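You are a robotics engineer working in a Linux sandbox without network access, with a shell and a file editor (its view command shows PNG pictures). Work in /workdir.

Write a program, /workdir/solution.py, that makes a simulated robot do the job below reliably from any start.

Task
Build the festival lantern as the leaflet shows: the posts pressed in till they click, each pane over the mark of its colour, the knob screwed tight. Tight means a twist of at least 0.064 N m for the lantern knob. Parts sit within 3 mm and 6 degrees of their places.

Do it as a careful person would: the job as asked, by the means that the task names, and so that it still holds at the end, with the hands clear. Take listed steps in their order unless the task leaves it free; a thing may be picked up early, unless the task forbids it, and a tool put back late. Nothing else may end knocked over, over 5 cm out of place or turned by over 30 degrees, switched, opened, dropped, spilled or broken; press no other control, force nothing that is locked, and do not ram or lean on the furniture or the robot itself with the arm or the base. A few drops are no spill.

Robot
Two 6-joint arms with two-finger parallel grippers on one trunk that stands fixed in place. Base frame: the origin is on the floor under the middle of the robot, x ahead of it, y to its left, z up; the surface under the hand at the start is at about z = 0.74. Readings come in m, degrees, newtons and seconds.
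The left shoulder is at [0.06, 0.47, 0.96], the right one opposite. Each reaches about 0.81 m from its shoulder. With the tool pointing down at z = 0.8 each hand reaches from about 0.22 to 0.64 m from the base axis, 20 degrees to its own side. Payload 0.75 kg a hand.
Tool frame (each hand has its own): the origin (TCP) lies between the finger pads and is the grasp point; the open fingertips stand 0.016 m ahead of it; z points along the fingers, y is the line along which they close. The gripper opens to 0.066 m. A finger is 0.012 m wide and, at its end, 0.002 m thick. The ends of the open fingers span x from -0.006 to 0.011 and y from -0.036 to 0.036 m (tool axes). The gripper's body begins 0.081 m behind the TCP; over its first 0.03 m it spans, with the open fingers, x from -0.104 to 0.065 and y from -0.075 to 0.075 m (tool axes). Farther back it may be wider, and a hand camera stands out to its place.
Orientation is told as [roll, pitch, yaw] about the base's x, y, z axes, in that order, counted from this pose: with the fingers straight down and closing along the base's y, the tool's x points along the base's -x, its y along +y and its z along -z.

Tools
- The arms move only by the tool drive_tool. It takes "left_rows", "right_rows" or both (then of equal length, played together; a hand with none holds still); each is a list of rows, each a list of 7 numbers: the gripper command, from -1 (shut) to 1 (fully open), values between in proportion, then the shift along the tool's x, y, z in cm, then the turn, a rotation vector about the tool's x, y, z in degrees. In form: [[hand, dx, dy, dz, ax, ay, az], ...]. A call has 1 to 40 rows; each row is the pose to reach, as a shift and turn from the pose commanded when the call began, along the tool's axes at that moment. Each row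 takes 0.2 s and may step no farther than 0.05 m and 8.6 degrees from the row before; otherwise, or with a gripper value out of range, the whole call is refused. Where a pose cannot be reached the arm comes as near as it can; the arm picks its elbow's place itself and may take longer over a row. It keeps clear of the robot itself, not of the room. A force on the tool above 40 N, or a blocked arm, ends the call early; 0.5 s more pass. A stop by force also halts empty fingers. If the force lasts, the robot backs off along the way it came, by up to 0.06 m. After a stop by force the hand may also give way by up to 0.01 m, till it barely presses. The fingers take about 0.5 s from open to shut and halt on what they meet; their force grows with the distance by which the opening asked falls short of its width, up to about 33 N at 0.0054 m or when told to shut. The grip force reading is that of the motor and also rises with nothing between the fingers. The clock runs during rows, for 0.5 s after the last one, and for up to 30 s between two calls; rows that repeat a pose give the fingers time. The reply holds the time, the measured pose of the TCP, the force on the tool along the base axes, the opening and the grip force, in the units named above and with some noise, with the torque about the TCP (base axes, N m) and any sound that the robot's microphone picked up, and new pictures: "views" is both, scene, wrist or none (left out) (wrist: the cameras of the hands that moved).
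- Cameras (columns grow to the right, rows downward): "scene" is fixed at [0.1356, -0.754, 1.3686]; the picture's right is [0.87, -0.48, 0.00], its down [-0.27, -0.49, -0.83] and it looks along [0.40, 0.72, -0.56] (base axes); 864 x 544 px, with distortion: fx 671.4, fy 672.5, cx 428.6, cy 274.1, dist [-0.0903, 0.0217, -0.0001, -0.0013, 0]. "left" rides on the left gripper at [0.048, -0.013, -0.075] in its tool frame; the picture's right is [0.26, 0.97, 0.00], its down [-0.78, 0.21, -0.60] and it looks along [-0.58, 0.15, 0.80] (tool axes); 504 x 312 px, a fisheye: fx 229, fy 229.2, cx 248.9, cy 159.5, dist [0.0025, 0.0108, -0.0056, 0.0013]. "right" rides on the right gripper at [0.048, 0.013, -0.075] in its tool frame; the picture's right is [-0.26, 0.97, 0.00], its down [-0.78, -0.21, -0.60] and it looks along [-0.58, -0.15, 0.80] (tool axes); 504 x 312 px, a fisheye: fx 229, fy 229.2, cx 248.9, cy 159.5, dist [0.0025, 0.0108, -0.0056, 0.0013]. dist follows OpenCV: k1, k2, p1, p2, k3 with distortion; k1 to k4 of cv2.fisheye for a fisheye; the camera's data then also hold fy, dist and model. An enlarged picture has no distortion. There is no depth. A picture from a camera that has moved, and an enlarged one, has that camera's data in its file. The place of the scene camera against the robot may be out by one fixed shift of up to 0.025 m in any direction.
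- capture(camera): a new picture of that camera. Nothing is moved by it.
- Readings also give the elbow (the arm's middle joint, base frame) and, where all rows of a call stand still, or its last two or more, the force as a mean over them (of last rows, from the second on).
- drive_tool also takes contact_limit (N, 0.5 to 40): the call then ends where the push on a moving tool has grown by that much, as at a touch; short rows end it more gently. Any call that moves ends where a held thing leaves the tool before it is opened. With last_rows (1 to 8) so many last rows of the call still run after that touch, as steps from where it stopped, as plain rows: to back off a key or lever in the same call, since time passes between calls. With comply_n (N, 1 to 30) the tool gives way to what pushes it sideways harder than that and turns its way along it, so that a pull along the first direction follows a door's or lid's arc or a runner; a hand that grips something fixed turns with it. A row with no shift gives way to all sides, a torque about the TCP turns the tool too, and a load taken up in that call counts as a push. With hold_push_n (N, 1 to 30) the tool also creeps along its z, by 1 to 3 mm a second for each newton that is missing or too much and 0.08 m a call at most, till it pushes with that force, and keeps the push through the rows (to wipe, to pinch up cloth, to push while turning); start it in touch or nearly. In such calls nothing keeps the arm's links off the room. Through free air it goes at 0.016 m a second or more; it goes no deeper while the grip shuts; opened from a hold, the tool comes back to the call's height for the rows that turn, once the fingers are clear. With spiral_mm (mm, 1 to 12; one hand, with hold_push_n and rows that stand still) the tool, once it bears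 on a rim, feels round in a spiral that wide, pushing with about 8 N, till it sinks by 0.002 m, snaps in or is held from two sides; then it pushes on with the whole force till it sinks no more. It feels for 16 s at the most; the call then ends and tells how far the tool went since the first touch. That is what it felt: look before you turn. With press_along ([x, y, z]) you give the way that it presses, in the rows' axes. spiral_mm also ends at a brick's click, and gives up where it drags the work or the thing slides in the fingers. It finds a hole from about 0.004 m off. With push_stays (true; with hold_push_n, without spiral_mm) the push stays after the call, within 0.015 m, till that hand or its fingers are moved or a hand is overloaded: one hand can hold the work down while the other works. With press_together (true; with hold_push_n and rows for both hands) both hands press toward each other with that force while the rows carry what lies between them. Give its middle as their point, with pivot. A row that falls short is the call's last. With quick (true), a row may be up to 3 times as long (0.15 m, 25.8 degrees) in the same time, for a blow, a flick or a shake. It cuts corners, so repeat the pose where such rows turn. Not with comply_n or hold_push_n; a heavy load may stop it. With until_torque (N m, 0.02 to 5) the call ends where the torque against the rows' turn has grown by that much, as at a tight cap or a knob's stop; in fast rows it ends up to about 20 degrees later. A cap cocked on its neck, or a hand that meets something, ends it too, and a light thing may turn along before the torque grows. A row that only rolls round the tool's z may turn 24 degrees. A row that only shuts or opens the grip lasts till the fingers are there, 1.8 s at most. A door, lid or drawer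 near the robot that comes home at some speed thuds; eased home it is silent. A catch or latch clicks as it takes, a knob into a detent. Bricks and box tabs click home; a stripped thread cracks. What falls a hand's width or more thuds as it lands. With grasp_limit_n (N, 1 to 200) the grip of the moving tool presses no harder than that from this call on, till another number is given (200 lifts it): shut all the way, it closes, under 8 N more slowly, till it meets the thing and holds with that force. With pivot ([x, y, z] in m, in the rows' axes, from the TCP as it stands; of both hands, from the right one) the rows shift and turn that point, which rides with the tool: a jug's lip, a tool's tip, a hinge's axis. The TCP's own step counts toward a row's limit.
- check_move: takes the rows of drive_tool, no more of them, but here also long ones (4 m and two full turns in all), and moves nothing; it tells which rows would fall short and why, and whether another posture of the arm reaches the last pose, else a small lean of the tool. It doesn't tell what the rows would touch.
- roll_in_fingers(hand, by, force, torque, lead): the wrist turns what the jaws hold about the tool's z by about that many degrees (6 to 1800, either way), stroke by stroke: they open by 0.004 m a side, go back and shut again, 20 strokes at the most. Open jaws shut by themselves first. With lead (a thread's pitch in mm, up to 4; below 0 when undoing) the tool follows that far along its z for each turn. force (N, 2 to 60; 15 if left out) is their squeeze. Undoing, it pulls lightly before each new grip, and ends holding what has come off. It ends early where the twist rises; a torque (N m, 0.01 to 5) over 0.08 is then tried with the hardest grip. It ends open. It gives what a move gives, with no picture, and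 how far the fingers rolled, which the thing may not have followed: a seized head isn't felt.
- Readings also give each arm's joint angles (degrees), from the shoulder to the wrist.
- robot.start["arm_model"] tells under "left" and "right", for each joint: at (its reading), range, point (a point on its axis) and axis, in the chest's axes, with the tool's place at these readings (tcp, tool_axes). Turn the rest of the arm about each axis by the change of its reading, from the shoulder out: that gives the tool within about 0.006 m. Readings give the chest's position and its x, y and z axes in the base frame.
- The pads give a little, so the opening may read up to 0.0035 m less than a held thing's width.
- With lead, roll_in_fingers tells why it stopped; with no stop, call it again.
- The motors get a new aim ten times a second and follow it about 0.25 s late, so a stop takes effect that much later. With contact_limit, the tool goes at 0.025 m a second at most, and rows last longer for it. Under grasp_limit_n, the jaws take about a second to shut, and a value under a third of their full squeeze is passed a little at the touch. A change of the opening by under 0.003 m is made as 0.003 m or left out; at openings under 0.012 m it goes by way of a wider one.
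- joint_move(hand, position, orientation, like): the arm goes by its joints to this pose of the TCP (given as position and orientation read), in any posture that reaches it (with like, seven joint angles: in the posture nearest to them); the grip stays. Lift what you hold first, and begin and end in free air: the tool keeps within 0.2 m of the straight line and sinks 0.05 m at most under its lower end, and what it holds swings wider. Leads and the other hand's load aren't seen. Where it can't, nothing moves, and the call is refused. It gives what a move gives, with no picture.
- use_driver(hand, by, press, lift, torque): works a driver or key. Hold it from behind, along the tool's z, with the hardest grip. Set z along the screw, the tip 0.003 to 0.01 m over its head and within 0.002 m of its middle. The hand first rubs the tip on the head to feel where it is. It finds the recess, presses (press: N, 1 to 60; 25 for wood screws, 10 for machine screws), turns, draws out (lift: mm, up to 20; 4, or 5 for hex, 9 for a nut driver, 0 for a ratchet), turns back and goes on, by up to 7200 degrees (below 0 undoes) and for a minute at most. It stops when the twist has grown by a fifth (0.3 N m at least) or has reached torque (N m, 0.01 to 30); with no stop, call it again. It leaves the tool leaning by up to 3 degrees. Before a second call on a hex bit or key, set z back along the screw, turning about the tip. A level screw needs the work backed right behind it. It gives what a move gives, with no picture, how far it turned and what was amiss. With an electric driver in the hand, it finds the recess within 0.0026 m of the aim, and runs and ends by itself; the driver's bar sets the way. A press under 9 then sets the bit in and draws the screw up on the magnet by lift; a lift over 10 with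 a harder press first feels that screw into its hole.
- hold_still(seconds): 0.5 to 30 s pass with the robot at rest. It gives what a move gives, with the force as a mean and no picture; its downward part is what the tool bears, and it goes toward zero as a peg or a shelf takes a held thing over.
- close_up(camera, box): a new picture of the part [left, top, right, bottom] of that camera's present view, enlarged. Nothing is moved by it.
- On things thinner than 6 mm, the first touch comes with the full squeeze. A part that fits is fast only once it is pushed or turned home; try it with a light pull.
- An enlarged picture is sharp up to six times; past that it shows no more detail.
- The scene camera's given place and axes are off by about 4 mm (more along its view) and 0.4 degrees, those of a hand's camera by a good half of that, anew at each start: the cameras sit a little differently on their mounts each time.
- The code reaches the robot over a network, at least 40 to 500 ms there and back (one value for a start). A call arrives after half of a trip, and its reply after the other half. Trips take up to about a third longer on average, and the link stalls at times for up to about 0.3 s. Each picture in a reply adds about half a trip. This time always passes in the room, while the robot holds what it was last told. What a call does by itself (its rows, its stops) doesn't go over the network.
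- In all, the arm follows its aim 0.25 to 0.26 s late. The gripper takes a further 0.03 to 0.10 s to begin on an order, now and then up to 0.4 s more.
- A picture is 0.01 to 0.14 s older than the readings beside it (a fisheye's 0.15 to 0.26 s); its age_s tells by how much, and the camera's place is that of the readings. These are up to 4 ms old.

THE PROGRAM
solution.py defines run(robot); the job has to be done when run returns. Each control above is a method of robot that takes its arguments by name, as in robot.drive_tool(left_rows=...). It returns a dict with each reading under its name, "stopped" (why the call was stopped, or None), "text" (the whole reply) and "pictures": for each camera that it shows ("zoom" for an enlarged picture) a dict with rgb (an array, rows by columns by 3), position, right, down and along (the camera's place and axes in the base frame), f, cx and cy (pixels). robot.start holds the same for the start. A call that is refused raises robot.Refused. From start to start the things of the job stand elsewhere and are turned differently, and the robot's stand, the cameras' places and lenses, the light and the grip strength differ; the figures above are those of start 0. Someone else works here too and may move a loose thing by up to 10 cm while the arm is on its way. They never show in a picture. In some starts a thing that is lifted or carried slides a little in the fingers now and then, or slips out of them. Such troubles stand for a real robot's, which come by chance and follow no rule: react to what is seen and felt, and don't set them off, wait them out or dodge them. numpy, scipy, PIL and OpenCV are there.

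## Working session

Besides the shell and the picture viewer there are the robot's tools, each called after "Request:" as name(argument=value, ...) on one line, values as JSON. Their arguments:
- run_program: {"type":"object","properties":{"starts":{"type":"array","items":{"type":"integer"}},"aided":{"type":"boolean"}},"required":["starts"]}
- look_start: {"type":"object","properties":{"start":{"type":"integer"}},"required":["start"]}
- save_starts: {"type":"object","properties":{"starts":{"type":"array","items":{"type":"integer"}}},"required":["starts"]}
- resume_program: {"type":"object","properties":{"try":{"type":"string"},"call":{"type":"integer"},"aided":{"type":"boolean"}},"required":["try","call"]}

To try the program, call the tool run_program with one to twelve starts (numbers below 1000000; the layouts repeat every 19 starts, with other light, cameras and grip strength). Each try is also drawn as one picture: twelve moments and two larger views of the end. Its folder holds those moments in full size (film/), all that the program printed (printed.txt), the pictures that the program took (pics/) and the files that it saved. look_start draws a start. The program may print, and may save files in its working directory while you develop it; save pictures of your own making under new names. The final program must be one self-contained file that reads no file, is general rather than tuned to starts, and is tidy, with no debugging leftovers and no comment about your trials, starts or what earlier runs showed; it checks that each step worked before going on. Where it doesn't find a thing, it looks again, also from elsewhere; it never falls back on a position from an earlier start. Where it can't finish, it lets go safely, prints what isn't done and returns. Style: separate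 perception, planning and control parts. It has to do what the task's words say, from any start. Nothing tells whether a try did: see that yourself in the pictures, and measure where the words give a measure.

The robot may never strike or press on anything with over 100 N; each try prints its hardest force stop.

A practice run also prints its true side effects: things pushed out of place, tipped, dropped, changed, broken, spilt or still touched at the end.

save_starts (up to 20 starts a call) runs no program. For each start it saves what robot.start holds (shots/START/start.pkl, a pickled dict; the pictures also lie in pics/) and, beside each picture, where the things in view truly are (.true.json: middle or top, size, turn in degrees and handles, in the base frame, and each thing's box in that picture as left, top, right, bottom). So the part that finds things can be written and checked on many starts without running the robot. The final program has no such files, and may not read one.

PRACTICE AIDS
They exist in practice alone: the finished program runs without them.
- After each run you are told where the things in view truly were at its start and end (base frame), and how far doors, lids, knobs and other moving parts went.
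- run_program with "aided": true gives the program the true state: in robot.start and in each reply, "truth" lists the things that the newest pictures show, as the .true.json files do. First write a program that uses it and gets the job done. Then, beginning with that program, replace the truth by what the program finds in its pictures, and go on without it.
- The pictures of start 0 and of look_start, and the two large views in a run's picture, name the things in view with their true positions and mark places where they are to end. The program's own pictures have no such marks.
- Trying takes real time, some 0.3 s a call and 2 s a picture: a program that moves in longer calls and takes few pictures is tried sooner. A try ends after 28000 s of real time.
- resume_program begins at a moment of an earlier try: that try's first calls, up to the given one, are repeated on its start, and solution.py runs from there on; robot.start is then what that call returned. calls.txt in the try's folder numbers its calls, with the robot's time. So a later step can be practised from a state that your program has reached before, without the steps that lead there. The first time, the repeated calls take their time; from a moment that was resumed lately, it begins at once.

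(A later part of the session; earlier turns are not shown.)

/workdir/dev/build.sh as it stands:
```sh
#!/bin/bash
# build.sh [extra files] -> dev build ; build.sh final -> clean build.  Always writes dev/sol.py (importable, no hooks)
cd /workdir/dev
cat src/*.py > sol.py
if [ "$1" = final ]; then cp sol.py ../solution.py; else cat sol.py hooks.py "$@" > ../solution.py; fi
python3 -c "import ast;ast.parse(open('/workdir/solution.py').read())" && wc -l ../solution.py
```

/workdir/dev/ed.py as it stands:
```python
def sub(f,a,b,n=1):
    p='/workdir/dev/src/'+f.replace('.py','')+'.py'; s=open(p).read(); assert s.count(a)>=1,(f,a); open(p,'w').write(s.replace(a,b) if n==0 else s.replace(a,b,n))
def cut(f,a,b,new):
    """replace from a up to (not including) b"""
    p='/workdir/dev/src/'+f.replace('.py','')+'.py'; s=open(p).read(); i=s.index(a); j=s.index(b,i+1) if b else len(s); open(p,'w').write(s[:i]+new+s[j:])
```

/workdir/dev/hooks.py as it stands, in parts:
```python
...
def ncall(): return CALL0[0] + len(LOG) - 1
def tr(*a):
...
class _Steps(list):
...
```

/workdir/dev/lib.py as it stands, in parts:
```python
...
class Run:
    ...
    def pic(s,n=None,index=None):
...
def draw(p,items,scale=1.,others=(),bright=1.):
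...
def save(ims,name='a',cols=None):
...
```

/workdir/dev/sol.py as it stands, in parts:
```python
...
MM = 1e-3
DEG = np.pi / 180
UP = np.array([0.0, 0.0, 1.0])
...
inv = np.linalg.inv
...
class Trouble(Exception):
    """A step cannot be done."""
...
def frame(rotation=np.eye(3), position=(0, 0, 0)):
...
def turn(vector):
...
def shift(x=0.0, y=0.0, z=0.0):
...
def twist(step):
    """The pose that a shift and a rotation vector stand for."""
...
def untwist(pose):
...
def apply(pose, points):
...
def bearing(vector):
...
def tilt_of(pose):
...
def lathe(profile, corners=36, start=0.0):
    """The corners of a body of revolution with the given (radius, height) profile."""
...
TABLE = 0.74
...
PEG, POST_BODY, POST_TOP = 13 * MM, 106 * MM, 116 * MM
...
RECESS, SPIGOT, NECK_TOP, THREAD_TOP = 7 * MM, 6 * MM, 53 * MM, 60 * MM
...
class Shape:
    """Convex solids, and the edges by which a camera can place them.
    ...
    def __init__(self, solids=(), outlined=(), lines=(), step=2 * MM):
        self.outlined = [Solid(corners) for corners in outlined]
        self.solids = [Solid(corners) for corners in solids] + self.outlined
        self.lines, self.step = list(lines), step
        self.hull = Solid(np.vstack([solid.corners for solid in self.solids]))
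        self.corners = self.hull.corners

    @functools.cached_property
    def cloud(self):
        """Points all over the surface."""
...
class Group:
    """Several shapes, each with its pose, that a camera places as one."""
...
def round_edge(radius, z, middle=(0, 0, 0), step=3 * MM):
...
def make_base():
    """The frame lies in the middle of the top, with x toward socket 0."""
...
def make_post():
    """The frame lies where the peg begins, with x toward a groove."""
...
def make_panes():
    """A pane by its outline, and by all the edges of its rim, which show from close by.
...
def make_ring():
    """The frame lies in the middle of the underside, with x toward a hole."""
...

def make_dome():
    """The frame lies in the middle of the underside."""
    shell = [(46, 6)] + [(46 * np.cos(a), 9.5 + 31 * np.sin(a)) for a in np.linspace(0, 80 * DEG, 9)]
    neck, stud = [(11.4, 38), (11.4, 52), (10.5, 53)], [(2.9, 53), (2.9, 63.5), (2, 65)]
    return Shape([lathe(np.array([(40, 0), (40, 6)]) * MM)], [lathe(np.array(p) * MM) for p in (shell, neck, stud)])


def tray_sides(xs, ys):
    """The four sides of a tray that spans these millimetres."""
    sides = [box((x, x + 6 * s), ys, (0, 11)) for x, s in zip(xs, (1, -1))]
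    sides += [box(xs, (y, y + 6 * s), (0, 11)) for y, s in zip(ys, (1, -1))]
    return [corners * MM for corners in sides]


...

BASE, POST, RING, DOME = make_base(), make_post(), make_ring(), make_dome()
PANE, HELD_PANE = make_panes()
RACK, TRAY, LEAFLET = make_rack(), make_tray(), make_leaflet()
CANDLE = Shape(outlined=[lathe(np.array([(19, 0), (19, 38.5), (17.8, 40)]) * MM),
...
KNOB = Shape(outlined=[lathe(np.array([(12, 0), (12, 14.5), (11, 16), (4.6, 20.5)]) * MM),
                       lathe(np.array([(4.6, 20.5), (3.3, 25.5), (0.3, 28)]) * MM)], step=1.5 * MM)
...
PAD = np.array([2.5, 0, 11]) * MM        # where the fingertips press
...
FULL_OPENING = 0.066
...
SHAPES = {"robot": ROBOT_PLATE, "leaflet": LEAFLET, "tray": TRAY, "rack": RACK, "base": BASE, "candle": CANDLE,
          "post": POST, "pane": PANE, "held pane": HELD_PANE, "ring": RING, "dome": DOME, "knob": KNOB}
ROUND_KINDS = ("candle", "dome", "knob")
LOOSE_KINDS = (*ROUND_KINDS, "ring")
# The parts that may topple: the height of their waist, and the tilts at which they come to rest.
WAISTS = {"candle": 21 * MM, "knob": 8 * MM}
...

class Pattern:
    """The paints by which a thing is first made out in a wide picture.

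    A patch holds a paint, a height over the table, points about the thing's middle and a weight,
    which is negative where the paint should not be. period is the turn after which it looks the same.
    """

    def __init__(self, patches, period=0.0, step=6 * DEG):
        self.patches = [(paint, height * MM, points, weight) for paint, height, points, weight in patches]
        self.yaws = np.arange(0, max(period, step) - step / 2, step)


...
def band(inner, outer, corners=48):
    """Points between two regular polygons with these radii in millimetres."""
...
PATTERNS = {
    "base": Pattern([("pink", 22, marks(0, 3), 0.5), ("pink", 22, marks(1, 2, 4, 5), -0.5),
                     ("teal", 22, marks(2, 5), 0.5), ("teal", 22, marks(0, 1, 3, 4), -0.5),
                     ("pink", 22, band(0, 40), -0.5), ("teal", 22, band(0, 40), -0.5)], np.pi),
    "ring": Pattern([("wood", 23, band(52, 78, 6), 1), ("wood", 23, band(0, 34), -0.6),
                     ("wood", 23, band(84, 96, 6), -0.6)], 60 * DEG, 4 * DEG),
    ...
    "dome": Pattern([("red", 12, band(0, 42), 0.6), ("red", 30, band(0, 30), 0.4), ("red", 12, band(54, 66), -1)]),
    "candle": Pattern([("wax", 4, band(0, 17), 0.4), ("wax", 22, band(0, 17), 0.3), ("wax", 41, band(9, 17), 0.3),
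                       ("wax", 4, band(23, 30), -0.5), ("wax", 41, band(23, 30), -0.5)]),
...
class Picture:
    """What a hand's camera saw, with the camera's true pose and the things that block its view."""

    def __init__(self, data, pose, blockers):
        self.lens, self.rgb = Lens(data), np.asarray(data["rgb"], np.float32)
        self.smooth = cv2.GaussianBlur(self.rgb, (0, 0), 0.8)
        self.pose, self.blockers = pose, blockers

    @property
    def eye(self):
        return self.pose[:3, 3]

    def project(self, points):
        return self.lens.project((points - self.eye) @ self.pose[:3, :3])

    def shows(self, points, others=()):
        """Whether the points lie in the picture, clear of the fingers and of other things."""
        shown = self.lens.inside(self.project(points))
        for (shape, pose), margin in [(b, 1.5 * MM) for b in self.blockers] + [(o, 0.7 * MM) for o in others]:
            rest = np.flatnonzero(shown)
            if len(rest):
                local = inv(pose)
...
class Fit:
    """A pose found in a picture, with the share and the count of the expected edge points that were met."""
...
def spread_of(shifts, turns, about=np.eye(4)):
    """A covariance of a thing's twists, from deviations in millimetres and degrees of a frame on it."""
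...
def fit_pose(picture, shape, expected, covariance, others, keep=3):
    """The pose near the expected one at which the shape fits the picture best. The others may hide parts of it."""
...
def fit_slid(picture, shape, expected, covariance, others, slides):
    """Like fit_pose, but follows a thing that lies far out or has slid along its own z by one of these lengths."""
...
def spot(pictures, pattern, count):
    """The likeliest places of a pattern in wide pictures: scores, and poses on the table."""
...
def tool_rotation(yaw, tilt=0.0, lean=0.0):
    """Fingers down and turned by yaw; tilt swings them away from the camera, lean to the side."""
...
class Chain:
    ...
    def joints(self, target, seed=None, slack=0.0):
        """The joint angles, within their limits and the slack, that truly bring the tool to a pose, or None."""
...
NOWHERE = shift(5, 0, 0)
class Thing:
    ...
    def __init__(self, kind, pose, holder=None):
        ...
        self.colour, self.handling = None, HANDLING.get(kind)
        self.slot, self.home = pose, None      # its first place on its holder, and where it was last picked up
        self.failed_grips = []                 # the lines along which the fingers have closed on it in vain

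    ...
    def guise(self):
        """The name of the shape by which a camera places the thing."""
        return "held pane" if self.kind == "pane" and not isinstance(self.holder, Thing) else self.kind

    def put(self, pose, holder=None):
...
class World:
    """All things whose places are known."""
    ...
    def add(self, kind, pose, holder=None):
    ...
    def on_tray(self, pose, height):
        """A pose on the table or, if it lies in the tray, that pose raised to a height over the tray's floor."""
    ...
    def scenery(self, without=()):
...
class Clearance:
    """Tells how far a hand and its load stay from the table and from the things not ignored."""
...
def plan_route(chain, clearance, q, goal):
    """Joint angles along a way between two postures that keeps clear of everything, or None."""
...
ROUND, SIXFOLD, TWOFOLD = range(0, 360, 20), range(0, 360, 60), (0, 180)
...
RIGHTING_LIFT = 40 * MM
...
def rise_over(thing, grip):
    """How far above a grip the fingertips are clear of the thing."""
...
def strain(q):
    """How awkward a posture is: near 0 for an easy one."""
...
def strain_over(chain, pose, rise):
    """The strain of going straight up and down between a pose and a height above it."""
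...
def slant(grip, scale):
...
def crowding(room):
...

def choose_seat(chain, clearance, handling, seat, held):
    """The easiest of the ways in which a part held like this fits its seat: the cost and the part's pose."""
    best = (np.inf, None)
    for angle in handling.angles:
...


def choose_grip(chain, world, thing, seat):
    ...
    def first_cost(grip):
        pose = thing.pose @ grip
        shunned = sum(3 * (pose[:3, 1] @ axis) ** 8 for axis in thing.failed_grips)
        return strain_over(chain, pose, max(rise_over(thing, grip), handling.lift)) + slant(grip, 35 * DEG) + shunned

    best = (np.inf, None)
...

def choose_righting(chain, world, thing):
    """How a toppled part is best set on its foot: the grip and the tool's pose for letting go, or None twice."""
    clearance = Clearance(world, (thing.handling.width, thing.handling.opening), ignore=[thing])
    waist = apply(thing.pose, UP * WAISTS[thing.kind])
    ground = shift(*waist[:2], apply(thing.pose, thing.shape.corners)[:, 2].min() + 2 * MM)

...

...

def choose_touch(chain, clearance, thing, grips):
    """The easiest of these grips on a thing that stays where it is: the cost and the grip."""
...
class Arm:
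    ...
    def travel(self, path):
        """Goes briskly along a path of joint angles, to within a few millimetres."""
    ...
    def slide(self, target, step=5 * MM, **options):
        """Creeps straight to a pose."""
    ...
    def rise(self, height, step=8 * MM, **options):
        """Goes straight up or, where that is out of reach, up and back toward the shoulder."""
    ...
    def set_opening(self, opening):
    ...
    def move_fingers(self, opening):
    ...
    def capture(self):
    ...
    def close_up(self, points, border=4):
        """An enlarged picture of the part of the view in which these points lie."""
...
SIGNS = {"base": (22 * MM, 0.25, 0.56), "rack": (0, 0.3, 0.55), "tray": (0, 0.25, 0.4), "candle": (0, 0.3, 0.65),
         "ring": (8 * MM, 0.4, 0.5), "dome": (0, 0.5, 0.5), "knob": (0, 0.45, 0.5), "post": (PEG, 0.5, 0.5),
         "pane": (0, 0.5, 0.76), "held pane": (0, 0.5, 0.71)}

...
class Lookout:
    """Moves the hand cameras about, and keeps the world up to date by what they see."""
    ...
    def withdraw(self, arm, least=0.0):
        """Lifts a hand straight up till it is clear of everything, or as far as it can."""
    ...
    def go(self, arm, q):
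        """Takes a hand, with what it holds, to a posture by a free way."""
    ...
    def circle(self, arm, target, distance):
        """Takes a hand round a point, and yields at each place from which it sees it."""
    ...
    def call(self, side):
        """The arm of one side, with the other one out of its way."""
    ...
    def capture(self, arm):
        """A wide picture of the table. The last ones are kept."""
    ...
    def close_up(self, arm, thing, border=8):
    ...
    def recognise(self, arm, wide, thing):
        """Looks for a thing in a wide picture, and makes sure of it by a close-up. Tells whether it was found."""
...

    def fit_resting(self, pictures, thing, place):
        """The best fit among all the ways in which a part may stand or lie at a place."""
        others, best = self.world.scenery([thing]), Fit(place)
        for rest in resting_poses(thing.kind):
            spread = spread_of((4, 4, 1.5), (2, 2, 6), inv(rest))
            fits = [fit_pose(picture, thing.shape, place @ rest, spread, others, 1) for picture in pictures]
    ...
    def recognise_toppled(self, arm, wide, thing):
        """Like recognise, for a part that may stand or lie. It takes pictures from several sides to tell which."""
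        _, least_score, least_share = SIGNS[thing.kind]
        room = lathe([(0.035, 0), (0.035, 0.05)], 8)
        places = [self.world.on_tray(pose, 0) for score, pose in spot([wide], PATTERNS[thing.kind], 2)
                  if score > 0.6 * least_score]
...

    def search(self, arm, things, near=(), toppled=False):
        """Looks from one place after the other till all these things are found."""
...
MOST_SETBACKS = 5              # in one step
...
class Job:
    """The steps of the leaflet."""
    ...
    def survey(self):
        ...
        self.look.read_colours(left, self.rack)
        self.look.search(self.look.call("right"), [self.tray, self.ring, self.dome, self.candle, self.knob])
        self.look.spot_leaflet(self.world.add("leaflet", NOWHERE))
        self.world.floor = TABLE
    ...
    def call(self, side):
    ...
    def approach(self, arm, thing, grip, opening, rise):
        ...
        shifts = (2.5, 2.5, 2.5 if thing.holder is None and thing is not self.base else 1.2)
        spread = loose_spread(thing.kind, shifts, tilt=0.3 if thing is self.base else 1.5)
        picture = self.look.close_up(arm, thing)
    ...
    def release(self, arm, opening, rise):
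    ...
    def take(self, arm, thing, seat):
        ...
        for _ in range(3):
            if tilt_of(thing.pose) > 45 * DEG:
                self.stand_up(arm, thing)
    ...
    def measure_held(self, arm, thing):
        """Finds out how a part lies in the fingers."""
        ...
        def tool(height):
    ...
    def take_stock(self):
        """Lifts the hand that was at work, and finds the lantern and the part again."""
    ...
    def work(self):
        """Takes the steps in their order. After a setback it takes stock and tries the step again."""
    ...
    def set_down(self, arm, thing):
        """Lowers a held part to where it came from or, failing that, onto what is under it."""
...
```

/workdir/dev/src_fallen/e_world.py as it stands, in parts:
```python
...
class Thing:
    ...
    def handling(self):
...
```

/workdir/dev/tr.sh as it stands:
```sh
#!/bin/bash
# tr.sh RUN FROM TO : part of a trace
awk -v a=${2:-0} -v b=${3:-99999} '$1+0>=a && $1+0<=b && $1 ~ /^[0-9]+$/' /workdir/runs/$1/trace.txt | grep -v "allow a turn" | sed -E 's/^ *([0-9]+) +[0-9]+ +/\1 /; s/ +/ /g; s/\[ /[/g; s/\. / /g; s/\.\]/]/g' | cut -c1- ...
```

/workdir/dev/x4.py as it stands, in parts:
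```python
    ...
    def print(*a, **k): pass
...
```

View /workdir/tmp/a.png

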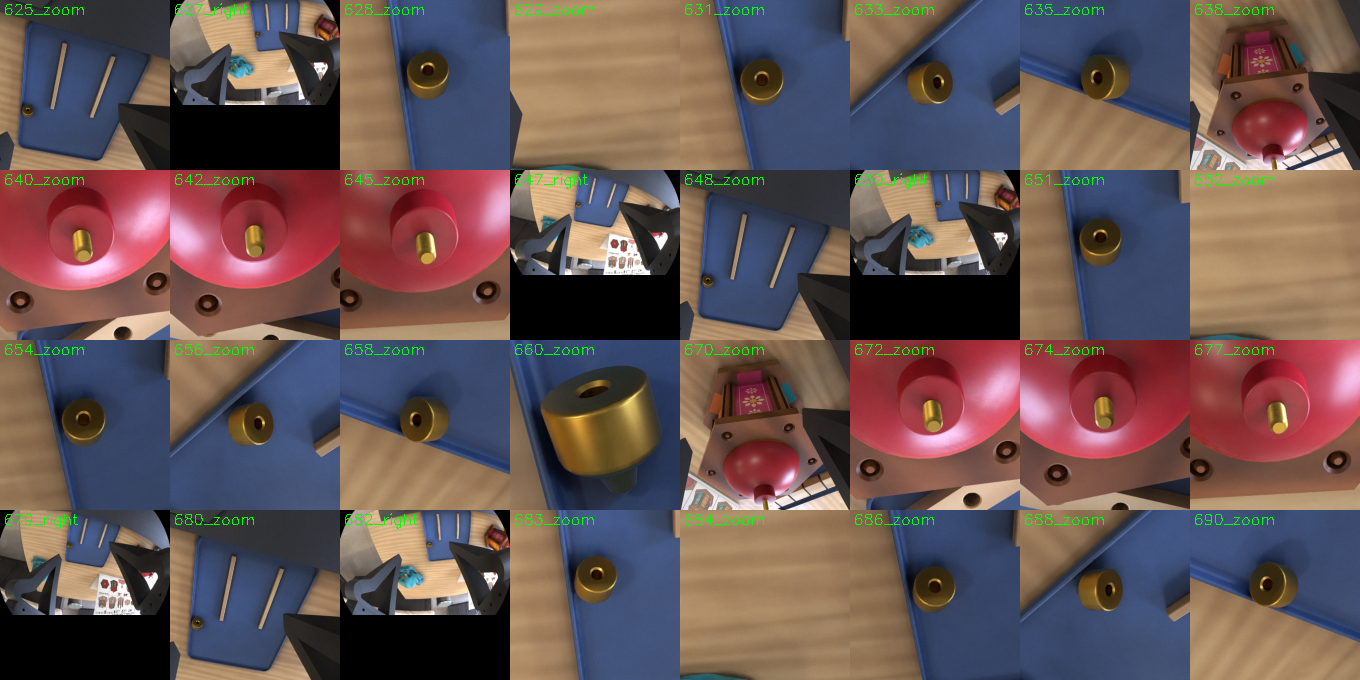

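```bash
cd /workdir; cat dev/x_topple.py; ls runs/038_start188/pics/*.png | xargs -n1 basename | awk -F_ '$1>=540 && $1<=600' | tr '\n' ' '; W=140 dev/tr.sh 036_start166 222 232 | head -24
```

```text
STATE = dict(n=0, dropped=False)
def _trial(self, thing, seat):
    if thing is not self.part: self.part, self.seat = thing, seat
    arm = self.call('right')
    if thing.holder is not arm: self.take(arm, thing, self.seat)
    self.measure_held(arm, thing)
    if not STATE['dropped']:
        STATE['dropped'] = True; STATE['n'] += 1
        rng = np.random.default_rng(STATE['n'] + int(ROBOT.start['left_position'][0] * 1e4))
        cl = self.look.clearance(arm)
        for ang in (rng.uniform(35, 50) * rng.choice([-1, 1]), 40, -40, 30, -30, 20, -20, 0):
            t = shift(z=0.006) @ arm.pose @ shift(*PAD) @ frame(turn(np.array([0, ang * DEG, 0]))) @ shift(*-PAD)
            if arm.chain.line(arm.q, t, 0.005) is not None and cl(t) > 0.004: break
        arm.slide(t, free=False)
        tr('INJECT drop', thing.kind, ang, thing.position * 1e3)
        arm.move_fingers(arm.opening + 0.008); arm.move_fingers(0)
        self.measure_held(arm, thing)
    STATE['dropped'] = False
def x_knob(self): _trial(self, self.knob, shift(z=0.169))
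def x_knob_down(self):
    arm = self.call('right'); self.set_down(arm, self.knob); self.knob.put(self.knob.pose); self.release(arm, 0.044, 0.04); self.part = None
def x_candle(self): _trial(self, self.candle, shift(z=-RECESS))
Job.x_knob, Job.x_knob_down, Job.x_candle = x_knob, x_knob_down, x_candle
def prepare(job):
    job.steps = job.steps[:2] + [('k', 'x_knob')] * 4 + [('d', 'x_knob_down')] + [('c', 'x_candle')] * 2 + [job.steps[2], job.steps[-1]]
540_zoom.png 541_zoom.png 554_zoom.png 556_zoom.png 564_zoom.png 570_zoom.png 572_zoom.png 574_zoom.png 576_zoom.png 578_right.png 579_zoom.png 581_right.png 582_zoom.png 583_zoom.png 585_zoom.png 587_zoom.png 590_zoom.png 593_zoom.png 595_zoom.png 597_zoom.png 599_zoom.png 222 go [246.3 -331.5 1042.8] [37 -24 118 -1 88 -2]
223 > recognise right dome
223 fit#111 dome pic 223 share 0.00 n 0 [0 0 0 0 0 0] at [738 -189 740]
223 fit#112 dome pic 223 share 0.32 n 46 [0.6 -2.7 0.3 0.6 0.2 0 ] at [504.6 -320.7 745.3]
223 fit#113 dome pic 223 share 0.38 n 64 [3.5 -5.4 0.6 0.1 1.3 0 ] at [489.5 -314.4 745.2]
224 fit#114 dome pic 224 share 0.20 n 34 [-0.8 1.7 -0.6 0.8 -3.2 -0 ] at [488.7 -312.7 744.6]
224 < recognise False
225 go [426.9 -254.1 1044.2] [31 14 76 -1 92 -2]
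226 > recognise right dome
226 fit#115 dome pic 226 share 0.34 n 59 [12.2 2.1 2.2 -0.9 3.4 -0 ] at [510.2 -315.9 747.1]
226 fit#116 dome pic 226 share 0.00 n 0 [0 0 0 0 0 0] at [708 -204 740]
226 fit#117 dome pic 226 share 0.24 n 43 [-1.2 -1.5 -0.3 0.2 0.1 0 ] at [487.8 -301.5 744.3]
226 < recognise False
227 go [396.1 -477 1040.8] [-1 -4 99 -1 87 -2]
228 > recognise right dome
228 fit#118 dome pic 228 share 0.26 n 36 [1.9 -3.5 -0.3 -0 1 0 ] at [481.9 -306.5 744.2]
228 < recognise False
229 go [314.9 -135.1 1045.4] [53 13 77 -1 92 -2]
230 > recognise right dome
230 fit#119 dome pic 230 share 0.31 n 52 [0.7 0.8 -0.1 -0.1 -1.4 0 ] at [507.7 -329.2 745.1]
230 fit#120 dome pic 230 share 0.32 n 55 [7.6 -1.9 3.1 0.4 1.3 -0 ] at [505.6 -313.9 748 ]
230 fit#121 dome pic 230 share 0.29 n 50 [-4.5 -1.4 -0.6 0.2 -1.1 0 ] at [511.5 -349.4 744.8]
230 < recognise False
231 go [201.1 -517.6 1044.5] [-18 -41 128 -1 94 -2]
```

```bash
cd /workdir/dev && python3 - <<'EOF'
from lib import *
fs=['/workdir/runs/038_start188/pics/%d_zoom.png'%n for n in (556,564,579,582)]
for run,lo,hi in (('036_start166',222,273),('036_start175',330,395)):
    r=Run(run); z=[m['file'] for m in r.meta if lo<=m['call']<=hi and 'zoom' in m.get('file','')]; print(len(z)); fs+=z[1:6:4]
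os.system('python3 mont.py ../tmp/a.png 8 160 '+' '.join(fs))
EOF
```

```text
6
19
```

View /workdir/tmp/a.png

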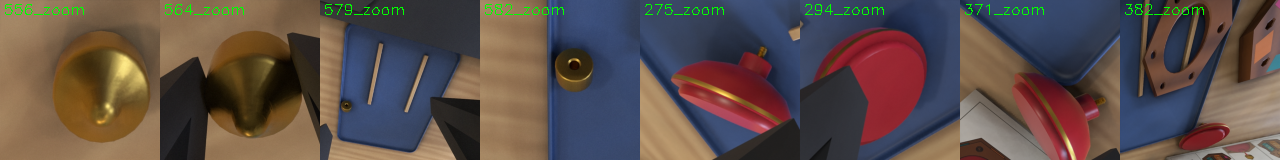

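```bash
cd /workdir/dev && cat > /tmp/e3.py <<'EOF'
import sys; sys.path.insert(0, '/workdir/dev')
from ed import *
cut('b_shapes', '# The parts that may topple', 'class Pattern', '''# The parts that may topple: the heights of their middle and of the waist by which they are then taken,
# and the tilts at which they come to rest, on flat ground or against a rim.
MIDDLES = {"candle": 21 * MM, "knob": 8 * MM, "dome": 15 * MM}
WAISTS = {**MIDDLES, "dome": 47 * MM}
RESTING_TILTS = {"candle": (20, 70, 90, 110), "knob": (30, 60, 90, 110, 129, 148, 166), "dome": (115, 132, 148)}


def resting_pose(kind, rotation):
    """The pose of a part that is turned like this and touches the ground, with its middle over the origin."""
    return frame(rotation, (*(-MIDDLES[kind] * rotation[:2, 2]), -(SHAPES[kind].corners @ rotation[2]).min()))


def resting_poses(kind):
    """The ways in which a part may stand or lie."""
    lying = [turn(UP * yaw) @ turn((0, tilt, 0)) for tilt in np.array(RESTING_TILTS[kind]) * DEG
             for yaw in np.linspace(0, 2 * np.pi, int(3 + 13 * np.sin(tilt)), endpoint=False)]
    return [resting_pose(kind, rotation) for rotation in [np.eye(3), *lying]]


''')
sub('b_shapes', '''        self.corners = self.hull.corners

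''', '''        self.corners = self.hull.corners
        self.size = np.ptp(self.corners, axis=0).max()

''')
sub('e_world', '# its first place on its holder, and where it was last picked up', '# its first place, on its holder, and where it was last picked up')
sub('e_world', '''    @property
    def guise(self):''', '''    @property
    def toppled(self):
        return self.kind in RESTING_TILTS and tilt_of(self.pose) > 25 * DEG

    @property
    def guise(self):''')
cut('e_world', 'def choose_righting', 'def choose_touch', '''def lying_grips(thing):
    """Grips across the waist of a toppled part, each with a cost for how far it is from a square and central one."""
    axis, waist = thing.pose[:3, 2], apply(thing.pose, UP * WAISTS[thing.kind])
    for yaw, tilt, higher in itertools.product(range(0, 360, 15), (45, 35, 20, 0, -20, -35, -45), (0, 2, 4)):
        rotation = tool_rotation(bearing(axis) + yaw * DEG, tilt * DEG)
        askew = np.arcsin(rotation[:, 1] @ axis)
        if abs(askew) < 18 * DEG:
            grip = inv(thing.pose) @ frame(rotation, waist + UP * higher * MM) @ shift(*-PAD)
            yield (askew / (8 * DEG)) ** 2 + higher ** 2 / 5 + shunned(thing, rotation), grip


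def choose_righting(chain, world, thing):
    """How a toppled part is best set on its foot: the grip and the tool's pose for letting go, or None twice.

    It is let go where it first stood, since the ground there is flat and free, or else where it lies.
    """
    clearance = Clearance(world, (thing.handling.width, thing.handling.opening), ignore=[thing])
    middle = apply(thing.pose, UP * MIDDLES[thing.kind])
    grounds = [(0, thing.slot[:3, 3]), (4, (*middle[:2], apply(thing.pose, thing.shape.corners)[:, 2].min()))]

    def effort(tool):
        cost = strain_over(chain, tool, RIGHTING_LIFT)
        return cost + 3 * crowding(clearance(tool)) if cost < np.inf else cost

    best = (np.inf, None, None)
    grips = [(cost + effort(thing.pose @ grip), grip) for cost, grip in lying_grips(thing)]
    for grip_cost, grip in sorted(grips, key=lambda option: option[0]):
        for (ground_cost, ground), tilt, yaw in itertools.product(grounds, (45, -45, 35, -35, 20, -20), ROUND):
            rotation = tool_rotation(yaw * DEG, tilt * DEG) @ grip[:3, :3].T
            cost = grip_cost + ground_cost + 12 * np.tanh((tilt_of(rotation) / (40 * DEG)) ** 2) + tilt_of(rotation)
            if cost < best[0]:
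                end = shift(*ground) @ shift(z=2 * MM) @ resting_pose(thing.kind, rotation) @ grip
                best = min(best, (cost + effort(end), grip, end), key=lambda option: option[0])
    return best[1:]


''')
sub('e_world', '''        shunned = sum(3 * (pose[:3, 1] @ axis) ** 8 for axis in thing.failed_grips)
        return strain_over(chain, pose, max(rise_over(thing, grip), handling.lift)) + slant(grip, 35 * DEG) + shunned
''', '''        rise = max(rise_over(thing, grip), handling.lift)
        return strain_over(chain, pose, rise) + slant(grip, 35 * DEG) + shunned(thing, pose)
''')
sub('e_world', 'def choose_seat(', '''def shunned(thing, tool):
    """A cost for closing the fingers along a line on which they have missed the thing before."""
    return sum(3 * (tool[:3, 1] @ axis) ** 8 for axis in thing.failed_grips)


def choose_seat(''')
sub('g_look', 'spread = spread_of((4, 4, 1.5), (2, 2, 6), inv(rest))', 'spread = spread_of((leeway, leeway, 1.5), (2, 4 if tilt_of(rest) else 2, 6), inv(rest))')
sub('g_look', '''        others, best = self.world.scenery([thing]), Fit(place)
''', '''        others, best = self.world.scenery([thing]), Fit(place)
        leeway = max(4, 0.07 * thing.shape.size / MM)
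''')
sub('g_look', '''        _, least_score, least_share = SIGNS[thing.kind]
        room = lathe([(0.035, 0), (0.035, 0.05)], 8)
''', '''        if thing.kind == "dome" and self.recognise(arm, wide, thing):
            return True
        _, least_score, least_share = SIGNS[thing.kind]
        room = lathe([(0.7, 0), (0.7, 1)], 8) * max(0.05, 0.9 * thing.shape.size)
''')
sub('g_look', 'UP * WAISTS[thing.kind]', 'UP * MIDDLES[thing.kind]')
sub('h_job', '''        self.look.search(self.look.call("right"), [self.tray, self.ring, self.dome, self.candle, self.knob])
''', '''        loose = [self.tray, self.ring, self.dome, self.candle, self.knob]
        self.look.search(self.look.call("right"), loose)
        for thing in loose:
            thing.slot = thing.pose
''')
sub('h_job', 'if tilt_of(thing.pose) > 45 * DEG:', 'if thing.toppled:')
sub('h_job', 'tilt=0.3 if thing is self.base else 1.5)', 'tilt=0.3 if thing is self.base else 3 if thing.toppled else 1.5)')
EOF
python3 /tmp/e3.py; cat src/*.py > sol.py; cat > m60.py <<'EOF'
from lib import *
for run,lo,hi in (('036_start166',222,273),('036_start175',330,395)):
    r=Run(run); tru=[t for t in r.log[hi][2]['truth'] if 'dome' in t['name']][0]; print(run,tru['centre'])
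    trayfit=[f for f in r.fits if f['members'][0][0]=='tray' and f['call']<hi][-1]
    w=World(); w.add('tray',trayfit['pose']); d=w.add('dome',NOWHERE); L=Lookout({},w); n=0
    for i,m in enumerate(r.meta):
        if not lo<=m['call']<=hi or 'file' not in m or n>=6: continue
        p=r.pic(index=i)
        if 'zoom' not in m['file']: wide=p; continue
        s,pose=spot([wide],PATTERNS['dome'],1)[0]; t=time.time(); place=w.on_tray(pose,0); n+=1
        f=L.fit_resting([p],d,place); print(p.name,'spot %.2f'%s,place[:3,3]*1e3,'share %.2f n %.0f tilt %.0f bear %.0f'%(f.share,f.count,tilt_of(f.pose)/DEG,bearing(f.pose[:3,2])/DEG),'mid',apply(f.pose,UP*.015)*1e3,'c',apply(f.pose,UP*.0325)*1e3,'%.1fs'%(time.time()-t))
EOF
python3 m60.py
```

```text
036_start166 [0.472, -0.32, 0.767]
261_zoom.png spot 0.70 [ 738. -189.  740.] share 0.00 n 0 tilt 0 bear 0 mid [ 738. -189.  755.] c [ 738.  -189.   772.5] 0.1s
275_zoom.png spot 0.67 [ 501.   -318.    744.98] share 0.42 n 37 tilt 148 bear -79 mid [ 498.27 -314.19  788.44] c [ 500.12 -323.29  773.61] 1.3s
285_zoom.png spot 0.72 [ 510.   -291.    745.06] share 0.32 n 45 tilt 130 bear 28 mid [ 506.68 -289.78  782.19] c [ 518.47 -283.53  770.87] 1.4s
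286_zoom.png spot 0.72 [ 510.   -291.    745.06] share 0.35 n 40 tilt 146 bear 67 mid [ 495.12 -299.52  788.03] c [ 499.   -290.43  773.58] 1.3s
291_zoom.png spot 0.72 [ 507.   -324.    745.14] share 0.44 n 36 tilt 132 bear -87 mid [ 503.51 -316.47  781.39] c [ 504.19 -329.48  769.71] 1.3s
294_zoom.png spot 0.71 [ 720. -222.  740.] share 0.00 n 0 tilt 0 bear 0 mid [ 720. -222.  755.] c [ 720.  -222.   772.5] 0.1s
036_start175 [0.461, -0.108, 0.763]
370_zoom.png spot 0.72 [ 474. -117.  740.] share 0.62 n 71 tilt 113 bear 154 mid [ 468.29 -115.72  781.1 ] c [ 453.78 -108.79  774.19] 1.2s
371_zoom.png spot 0.72 [ 474. -117.  740.] share 0.63 n 70 tilt 113 bear 154 mid [ 468.34 -115.59  781.15] c [ 453.83 -108.66  774.25] 1.2s
377_zoom.png spot 0.72 [ 468. -117.  740.] share 0.57 n 42 tilt 131 bear 146 mid [ 471.99 -115.1   776.13] c [ 460.99 -107.63  764.75] 1.2s
378_zoom.png spot 0.72 [ 468. -117.  740.] share 0.65 n 48 tilt 131 bear 145 mid [ 472.17 -115.12  775.98] c [ 461.21 -107.58  764.6 ] 1.2s
381_zoom.png spot 0.79 [480. -99. 740.] share 0.52 n 67 tilt 130 bear 127 mid [ 475.84 -111.96  775.52] c [ 467.74 -101.36  764.19] 0.8s
382_zoom.png spot 0.79 [480. -99. 740.] share 0.56 n 69 tilt 131 bear 128 mid [ 475.8  -112.59  775.34] c [ 467.79 -102.15  763.81] 0.8s
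```

```bash
cd /workdir/dev && cat > /tmp/e4.py <<'EOF'
import sys; sys.path.insert(0, '/workdir/dev')
from ed import *
sub('b_shapes', '''    "candle": Pattern([''', '''    "lying dome": Pattern([("red", 38, band(0, 18), 0.5), ("red", 38, band(0, 36), 0.5), ("red", 38, band(50, 62), -1)]),
    "candle": Pattern([''')
sub('b_shapes', '''    return Shape([lathe(np.array([(40, 0), (40, 6)]) * MM)], [lathe(np.array(p) * MM) for p in (shell, neck, stud)])
''', '''    spigot, *outlined = (lathe(np.array(profile) * MM) for profile in ([(40, 0), (40, 6)], shell, neck, stud))
    return Shape([spigot], outlined), Shape([spigot], outlined, [round_edge(40 * MM, 0)])
''')
sub('b_shapes', '''def make_dome():
    """The frame lies in the middle of the underside."""''', '''def make_domes():
    """The dome as it stands, and as it lies with its underside showing. The frame lies in the middle of that."""''')
sub('b_shapes', '''BASE, POST, RING, DOME = make_base(), make_post(), make_ring(), make_dome()
PANE, HELD_PANE = make_panes()
''', '''BASE, POST, RING = make_base(), make_post(), make_ring()
PANE, HELD_PANE = make_panes()
DOME, LYING_DOME = make_domes()
''')
sub('b_shapes', '''"ring": RING, "dome": DOME, "knob": KNOB}''', '''"ring": RING, "dome": DOME, "lying dome": LYING_DOME,
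          "knob": KNOB}''')
sub('e_world', '''        return "held pane" if self.kind == "pane" and not isinstance(self.holder, Thing) else self.kind
''', '''        if self.kind == "pane" and not isinstance(self.holder, Thing):
            return "held pane"
        return "lying dome" if self.kind == "dome" and self.toppled else self.kind
''')
sub('g_look', '"held pane": (0, 0.5, 0.71)}', '"held pane": (0, 0.5, 0.71), "lying dome": (0, 0.8, 0.48)}')
cut('g_look', '    def fit_resting(', '    def search(', '''    def fit_resting(self, pictures, thing, shape, place):
        """The best fit among all the ways in which a part may stand or lie at a place."""
        others, best = self.world.scenery([thing]), Fit(place)
        leeway = max(4, 0.07 * shape.size / MM)
        for rest in resting_poses(thing.kind):
            spread = spread_of((leeway, leeway, 1.5), (3, 3, 6), inv(rest))
            fits = [fit_pose(picture, shape, place @ rest, spread, others, 1) for picture in pictures]
            share = np.mean([fit.share for fit in fits])
            if share > best.share:
                drift = np.mean([untwist(inv(place @ rest) @ fit.pose) for fit in fits], axis=0)
                best = Fit(place @ rest @ twist(drift), share, min(fit.count for fit in fits))
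        return best

    def recognise_toppled(self, arm, wide, thing):
        """Like recognise, for a part that may stand or lie. It takes pictures from several sides to tell which."""
        if thing.kind == "dome" and self.recognise(arm, wide, thing):
            return True
        guise = "lying dome" if thing.kind == "dome" else thing.kind
        shape, (_, least_score, least_share) = SHAPES[guise], SIGNS[guise]
        room = lathe([(0.7, 0), (0.7, 1)], 8) * max(0.05, 0.9 * shape.size)
        places = [self.world.on_tray(pose, 0) for score, pose in spot([wide], PATTERNS[guise], 2)
                  if score > 0.6 * least_score]
        firsts = [(place, arm.close_up(apply(place, room))) for place in places
                  if wide.shows(apply(place, room)).mean() > 0.7]
        for place, first in firsts:
            fit = self.fit_resting([first], thing, shape, place)
            if fit.share > least_share + 0.05:
                place[:2, 3] = apply(fit.pose, UP * MIDDLES[thing.kind])[:2]
                more = [arm.close_up(apply(place, room)) for _ in self.circle(arm, place[:3, 3], 0.19 + shape.size)]
                fit = self.fit_resting([first, *more], thing, shape, place)
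                if fit.share > least_share + 0.05 and fit.count > 15:
                    thing.put(fit.pose)
                    return True
        return False

''')
EOF
python3 /tmp/e4.py; cat src/*.py > sol.py; sed -i "s/PATTERNS\['dome'\]/PATTERNS['lying dome']/; s/fit_resting(\[p\],d,place)/fit_resting([p],d,LYING_DOME,place)/; s/,'mid',apply(f.pose,UP\*.015)\*1e3//" m60.py; python3 m60.py
```

```text
036_start166 [0.472, -0.32, 0.767]
261_zoom.png spot 0.85 [756. -96. 740.] share 0.00 n 0 tilt 0 bear 0 c [756.  -96.  772.5] 0.1s
275_zoom.png spot 0.71 [ 483.   -321.    744.61] share 0.46 n 58 tilt 117 bear -140 c [ 471.86 -323.68  778.29] 1.8s
285_zoom.png spot 0.87 [ 486.   -318.    744.66] share 0.45 n 73 tilt 135 bear -139 c [ 477.15 -321.17  767.9 ] 2.0s
286_zoom.png spot 0.87 [ 486.   -318.    744.66] share 0.51 n 83 tilt 135 bear -138 c [ 477.71 -321.28  767.74] 1.9s
291_zoom.png spot 0.80 [ 483.   -312.    744.57] share 0.50 n 79 tilt 132 bear -138 c [ 479.38 -320.74  767.69] 2.1s
294_zoom.png spot 0.81 [ 696. -216.  740.] share 0.00 n 0 tilt 0 bear 0 c [ 696.  -216.   772.5] 0.1s
036_start175 [0.461, -0.108, 0.763]
370_zoom.png spot 0.82 [ 459. -120.  740.] share 0.55 n 78 tilt 113 bear 154 c [ 453.02 -109.34  774.53] 1.9s
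371_zoom.png spot 0.82 [ 459. -120.  740.] share 0.54 n 71 tilt 113 bear 154 c [ 452.56 -109.21  774.97] 1.8s
377_zoom.png spot 0.84 [ 462. -129.  740.] share 0.48 n 55 tilt 127 bear 149 c [ 459.07 -107.83  766.07] 1.6s
378_zoom.png spot 0.84 [ 462. -129.  740.] share 0.55 n 64 tilt 133 bear 150 c [ 461.07 -110.36  764.6 ] 1.6s
381_zoom.png spot 0.82 [ 471. -126.  740.] share 0.56 n 99 tilt 135 bear 149 c [ 462.52 -111.37  764.53] 1.2s
382_zoom.png spot 0.82 [ 471. -126.  740.] share 0.54 n 107 tilt 132 bear 128 c [ 467.27 -104.24  765.47] 1.2s
```

```bash
cd /workdir/dev && sed -e 's/^for run/ims=[]\nfor run/' m60.py > m61.py && cat >> m61.py <<'EOF'
        if p.name[:3] in ('286','291','370','381'): p.name+=' %.2f'%f.share; ims.append(draw(p,[(Group([(LYING_DOME,np.eye(4))]),f.pose)],.62,[],1.15))
save(ims,cols=4)
EOF
python3 m61.py >/dev/null
```

```text
(no output)
```

View /workdir/tmp/a.png

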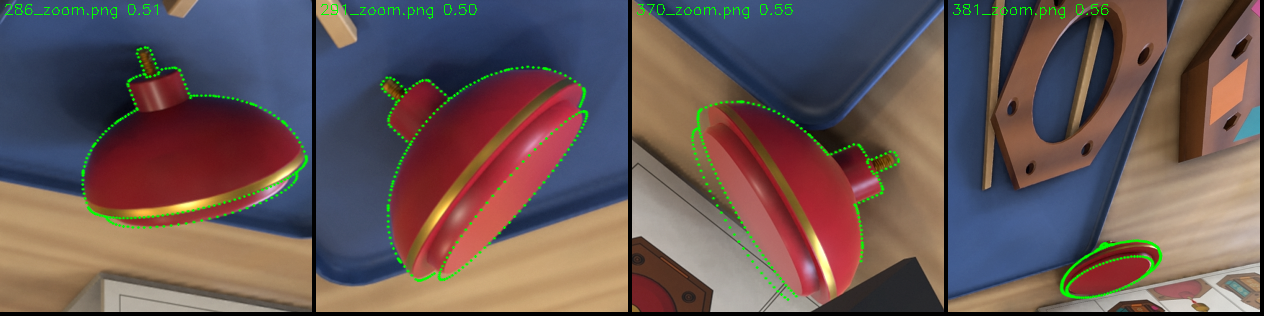

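```bash
cd /workdir/dev && cat > m62.py <<'EOF'
from lib import *
data=[]
for run,names,c,b in (('036_start166',(275,285,286,291),(474,-320,767),-138),('036_start175',(370,371,377,378),(461,-108,763),150)):
    r=Run(run)
    for n in names: data.append((r.pic(n),frame(turn(UP*b*DEG)@turn((0,132*DEG,0)),np.array(c)*MM)@shift(z=-.0325)))
out=[s.corners for s in DOME.outlined]
for r0,h in ((40,0.1),(38,2),(37,3),(36,4),(35,4),(36,3),(34,4)):
    S=Shape([],[lathe(np.array([(r0,0),(40,h),(40,6)])*MM)]+out,[round_edge(r0*MM,0)])
    fs=[fit_slid(p,S,T,spread_of(3,(3,3,.05),shift(z=.03)),[],()) for p,T in data]
    print(r0,h,np.array([f.share for f in fs]),np.array([tilt_of(f.pose)/DEG for f in fs]).round())
EOF
python3 m62.py
```

```text
40 0.1 [0.6  0.52 0.51 0.61 0.59 0.61 0.6  0.61] [132. 134. 134. 133. 132. 132. 132. 132.]
38 2 [0.65 0.54 0.54 0.6  0.65 0.64 0.63 0.65] [132. 132. 132. 132. 132. 132. 132. 132.]
37 3 [0.63 0.54 0.55 0.58 0.64 0.63 0.64 0.62] [133. 133. 133. 132. 132. 132. 133. 133.]
36 4 [0.59 0.53 0.54 0.54 0.62 0.62 0.59 0.58] [133. 133. 133. 133. 133. 133. 131. 131.]
35 4 [0.58 0.52 0.52 0.55 0.62 0.63 0.53 0.55] [133. 134. 134. 133. 133. 133. 134. 134.]
36 3 [0.57 0.53 0.54 0.55 0.62 0.63 0.53 0.53] [133. 133. 133. 133. 133. 133. 131. 131.]
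34 4 [0.59 0.52 0.51 0.55 0.63 0.63 0.53 0.55] [133. 139. 137. 133. 133. 133. 134. 134.]
```

```bash
cd /workdir/dev && cat > /tmp/e5.py <<'EOF'
import sys; sys.path.insert(0, '/workdir/dev')
from ed import *
cut('b_shapes', '    spigot, *outlined = (', 'def tray_sides', '''    spigot = [(38, 0), (40, 2), (40, 6)]
    solids = [lathe(np.array(profile) * MM) for profile in (spigot, shell, neck, stud)]
    return Shape(solids[:1], solids[1:]), Shape(outlined=solids, lines=[round_edge(38 * MM, 0)])


''')
sub('b_shapes', '"dome": (115, 132, 148)', '"dome": (132,)')
sub('b_shapes', 'int(3 + 13 * np.sin(tilt))', 'int(3 + 18 * np.sin(tilt))')
sub('g_look', '''            spread = spread_of((leeway, leeway, 1.5), (3, 3, 6), inv(rest))
''', '''            spread = spread_of((leeway, leeway, 1.5), (3, 3, 6) if tilt_of(rest) else (2, 2, 0.05), inv(rest))
''')
sub('g_look', '"lying dome": (0, 0.8, 0.48)', '"lying dome": (0, 0.8, 0.43)')
EOF
python3 /tmp/e5.py; cat src/*.py > sol.py; python3 m60.py | cut -c1-120
cat > x_drop4.py <<'EOF'


KINDS = ('knob', 'knob', 'dome', 'knob', 'knob', 'knob', 'dome', 'knob')
def experiment(robot):
    job = Job(robot); job.steps = _Steps(job.steps[:2]); job.work()
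    rnd = np.random.default_rng(int(time.time() * 1e3) % 100000); arm = job.call('right'); dead = set(); out = []
    seats = dict(ring=shift(z=POST_BODY), dome=shift(z=0.111), knob=shift(z=0.171), candle=shift(z=-RECESS))
    def truth(kind):
        t = [t for t in (robot.capture(camera='scene').get('truth') or []) if kind in t['name'] and 'tray' not in t['name']]
        return ([int(v * 1e3) for v in t[0]['centre']], t[0].get('tilt')) if t else None
    def get(thing, look):
        job.part, job.seat = thing, seats[thing.kind]; seen = []
        for attempt in range(MOST_SETBACKS + 1 - look):
            try:
                if attempt or look: job.take_stock(); seen.append(int(tilt_of(thing.pose) / DEG))
                if thing.holder is not arm: job.take(arm, thing, job.seat)
                job.measure_held(arm, thing); return seen
            except Upset as e:
                seen.append(str(e)[:28]); last = e
        raise Trouble(str(seen))
    def down(thing):
        job.set_down(arm, thing); thing.put(thing.pose); job.release(arm, thing.handling.opening, 0.045)
    job.steps = _Steps([('c', job.set_candle)]); job.work()
    get(job.ring, 0)
    pose = choose_seat(arm.chain, Clearance(job.world, 0.052, ignore=[job.ring]), job.ring.handling, job.base.pose @ shift(z=0.004), job.ring.local)[1]
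    if pose is None: down(job.ring)
    else:
        job.look.go(arm, arm.chain.joints(shift(z=0.065) @ pose @ inv(job.ring.local))); arm.slide(pose @ inv(job.ring.local), free=False)
        job.ring.put(shift(z=-0.004) @ job.ring.pose); job.release(arm, 0.045, 0.07)
    _measure = job.look.measure
    job.look.measure = lambda a, t, *r: t is job.base or _measure(a, t, *r)
    job.sits_right = lambda *a: False
    for n, kind in enumerate(KINDS):
        if kind in dead: continue
        thing = getattr(job, kind); thing.failed_grips = []
        try:
            if thing.holder is not arm: get(thing, 0)
            h = thing.handling
            pose = choose_seat(arm.chain, Clearance(job.world, h.opening, ignore=[thing]), h, job.base.pose @ job.seat, thing.local)[1]
            path = plan_route(arm.chain, job.look.clearance(arm), arm.q, arm.chain.joints(shift(z=h.depth + h.watch) @ pose @ inv(thing.local)))
            top = arm.chain.pose(path[-1])[2, 3]; u = rnd.random()
            if kind == 'knob':
                arm.rise(max(0.01, (top - arm.pose[2, 3]) * min(u * 2, 1)), 0.03, free=False)
                path = plan_route(arm.chain, job.look.clearance(arm), arm.q, path[-1]); k = int(max(u - 0.5, 0) * 0.6 * len(path))
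                if k: arm.travel(path[:k])
                at = (thing.position * 1e3).astype(int).tolist(); tr('INJECT', kind, at)
                arm.set_opening(arm.opening + 0.005); arm.travel(path[k:k + 2]); arm.move_fingers(0)
            else:
                cl = job.look.clearance(arm); opts = []
                for t, y, d in itertools.product((-80, -65, -50, 50, 65, 80), range(0, 360, 15), (0, -0.04, -0.08)):
                    R = tool_rotation(y * DEG, t * DEG) @ thing.local[:3, :3]
                    if tilt_of(R) < 76 * DEG: continue
                    T = shift(*thing.slot[:3, 3]) @ shift(x=d, z=0.02) @ resting_pose(kind, R) @ inv(thing.local); q = arm.chain.joints(T)
                    if q is not None and cl(T) > 0.012: opts.append((strain(q) / 4 + abs(tilt_of(R) - 105 * DEG) * 4 + rnd.random(), q))
                if not opts: out.append((kind, 'no injection')); down(thing); continue
                job.look.go(arm, min(opts, key=lambda o: o[0])[1]); at = int(tilt_of(thing.pose) / DEG); tr('INJECT', kind, at)
                arm.move_fingers(0.06); arm.rise(0.07); arm.move_fingers(0)
            out.append((ncall(), kind, at, truth(kind))); tr('LANDED', out[-1])
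            out[-1] += ('OK', get(thing, 1))
            if KINDS[n + 1:n + 2] != (kind,): down(thing)
        except Trouble as e:
            out.append((ncall(), kind, 'FAILED', str(e)[:150])); dead.add(kind); thing.put(NOWHERE)
            arm.move_fingers(FULL_OPENING); job.look.withdraw(arm, 0.03)
        finally: open('drops.txt', 'w').write('\n'.join(map(str, out)) + '\n')
    del EVENTS[:]
EOF
./build.sh x_drop4.py
python3 - <<'EOF'
from lib import *
r=Run('036_start166'); ch=r.arms['right'].chain; tf=[f for f in r.fits if f['members'][0][0]=='tray'][-1]
w=World(); w.floor=TABLE; w.add('tray',tf['pose']); rng=np.random.default_rng(0)
for kind in ('dome','knob'):
    d=w.add(kind,NOWHERE); d.slot=w.on_tray(shift(.45,-.29,TABLE),0); out=[]; t=time.time()
    for rest in resting_poses(kind)[1::(1 if kind=='dome' else 5)]:
        d.put(w.on_tray(shift(.44,-.27,TABLE),0)@rest); g,e=choose_righting(ch,w,d)
        out.append('%d>%s'%(tilt_of(rest)/DEG+.5,'-' if g is None else int(tilt_of(e@inv(g))/DEG)))
    print(kind,*out,'%.1fs each'%((time.time()-t)/len(out))); d.put(NOWHERE)
EOF
```

```text
036_start166 [0.472, -0.32, 0.767]
261_zoom.png spot 0.85 [756. -96. 740.] share 0.00 n 0 tilt 0 bear 0 c [756.  -96.  772.5] 0.1s
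275_zoom.png spot 0.71 [ 483.   -321.    744.61] share 0.54 n 109 tilt 133 bear -137 c [ 477.67 -320.56  768.07] 1.3s
285_zoom.png spot 0.87 [ 486.   -318.    744.66] share 0.48 n 94 tilt 134 bear -139 c [ 477.54 -322.3   767.56] 1.3s
286_zoom.png spot 0.87 [ 486.   -318.    744.66] share 0.47 n 93 tilt 134 bear -139 c [ 477.36 -322.47  767.81] 1.3s
291_zoom.png spot 0.80 [ 483.   -312.    744.57] share 0.60 n 142 tilt 132 bear -137 c [ 479.97 -320.61  766.77] 1.4s
294_zoom.png spot 0.81 [ 696. -216.  740.] share 0.00 n 0 tilt 0 bear 0 c [ 696.  -216.   772.5] 0.1s
036_start175 [0.461, -0.108, 0.763]
370_zoom.png spot 0.82 [ 459. -120.  740.] share 0.67 n 147 tilt 133 bear 146 c [ 461.52 -108.41  762.19] 1.4s
371_zoom.png spot 0.82 [ 459. -120.  740.] share 0.45 n 93 tilt 134 bear 147 c [ 459.42 -106.99  765.17] 1.3s
377_zoom.png spot 0.84 [ 462. -129.  740.] share 0.49 n 93 tilt 129 bear 138 c [ 458.6  -111.26  765.06] 1.4s
378_zoom.png spot 0.84 [ 462. -129.  740.] share 0.51 n 97 tilt 129 bear 138 c [ 458.54 -111.38  765.28] 1.2s
381_zoom.png spot 0.82 [ 471. -126.  740.] share 0.61 n 179 tilt 134 bear 147 c [ 459.84 -108.45  764.17] 0.8s
382_zoom.png spot 0.82 [ 471. -126.  740.] share 0.62 n 182 tilt 134 bear 147 c [ 459.81 -108.75  764.34] 0.8s
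2648 ../solution.py
dome 132>52 132>92 132>52 132>52 132>42 132>42 132>42 132>87 132>87 132>87 132>87 132>87 132>42 132>42 132>42 132>42 1.3s each
knob 30>14 30>4 30>4 60>5 60>15 60>5 90>10 90>10 90>24 90>10 110>30 110>20 110>45 110>20 129>48 129>39 129>93 148>133 148>113 148>113 166>131 1.6s each
```

```bash
cd /workdir/dev && python3 - <<'EOF'
from ed import *
sub('e_world', '12 * np.tanh((tilt_of(rotation) / (40 * DEG)) ** 2) + tilt_of(rotation)', 'tilt_of(rotation) / (6 * DEG)')
EOF
./build.sh x_drop4.py
```

```text
2648 ../solution.py
```

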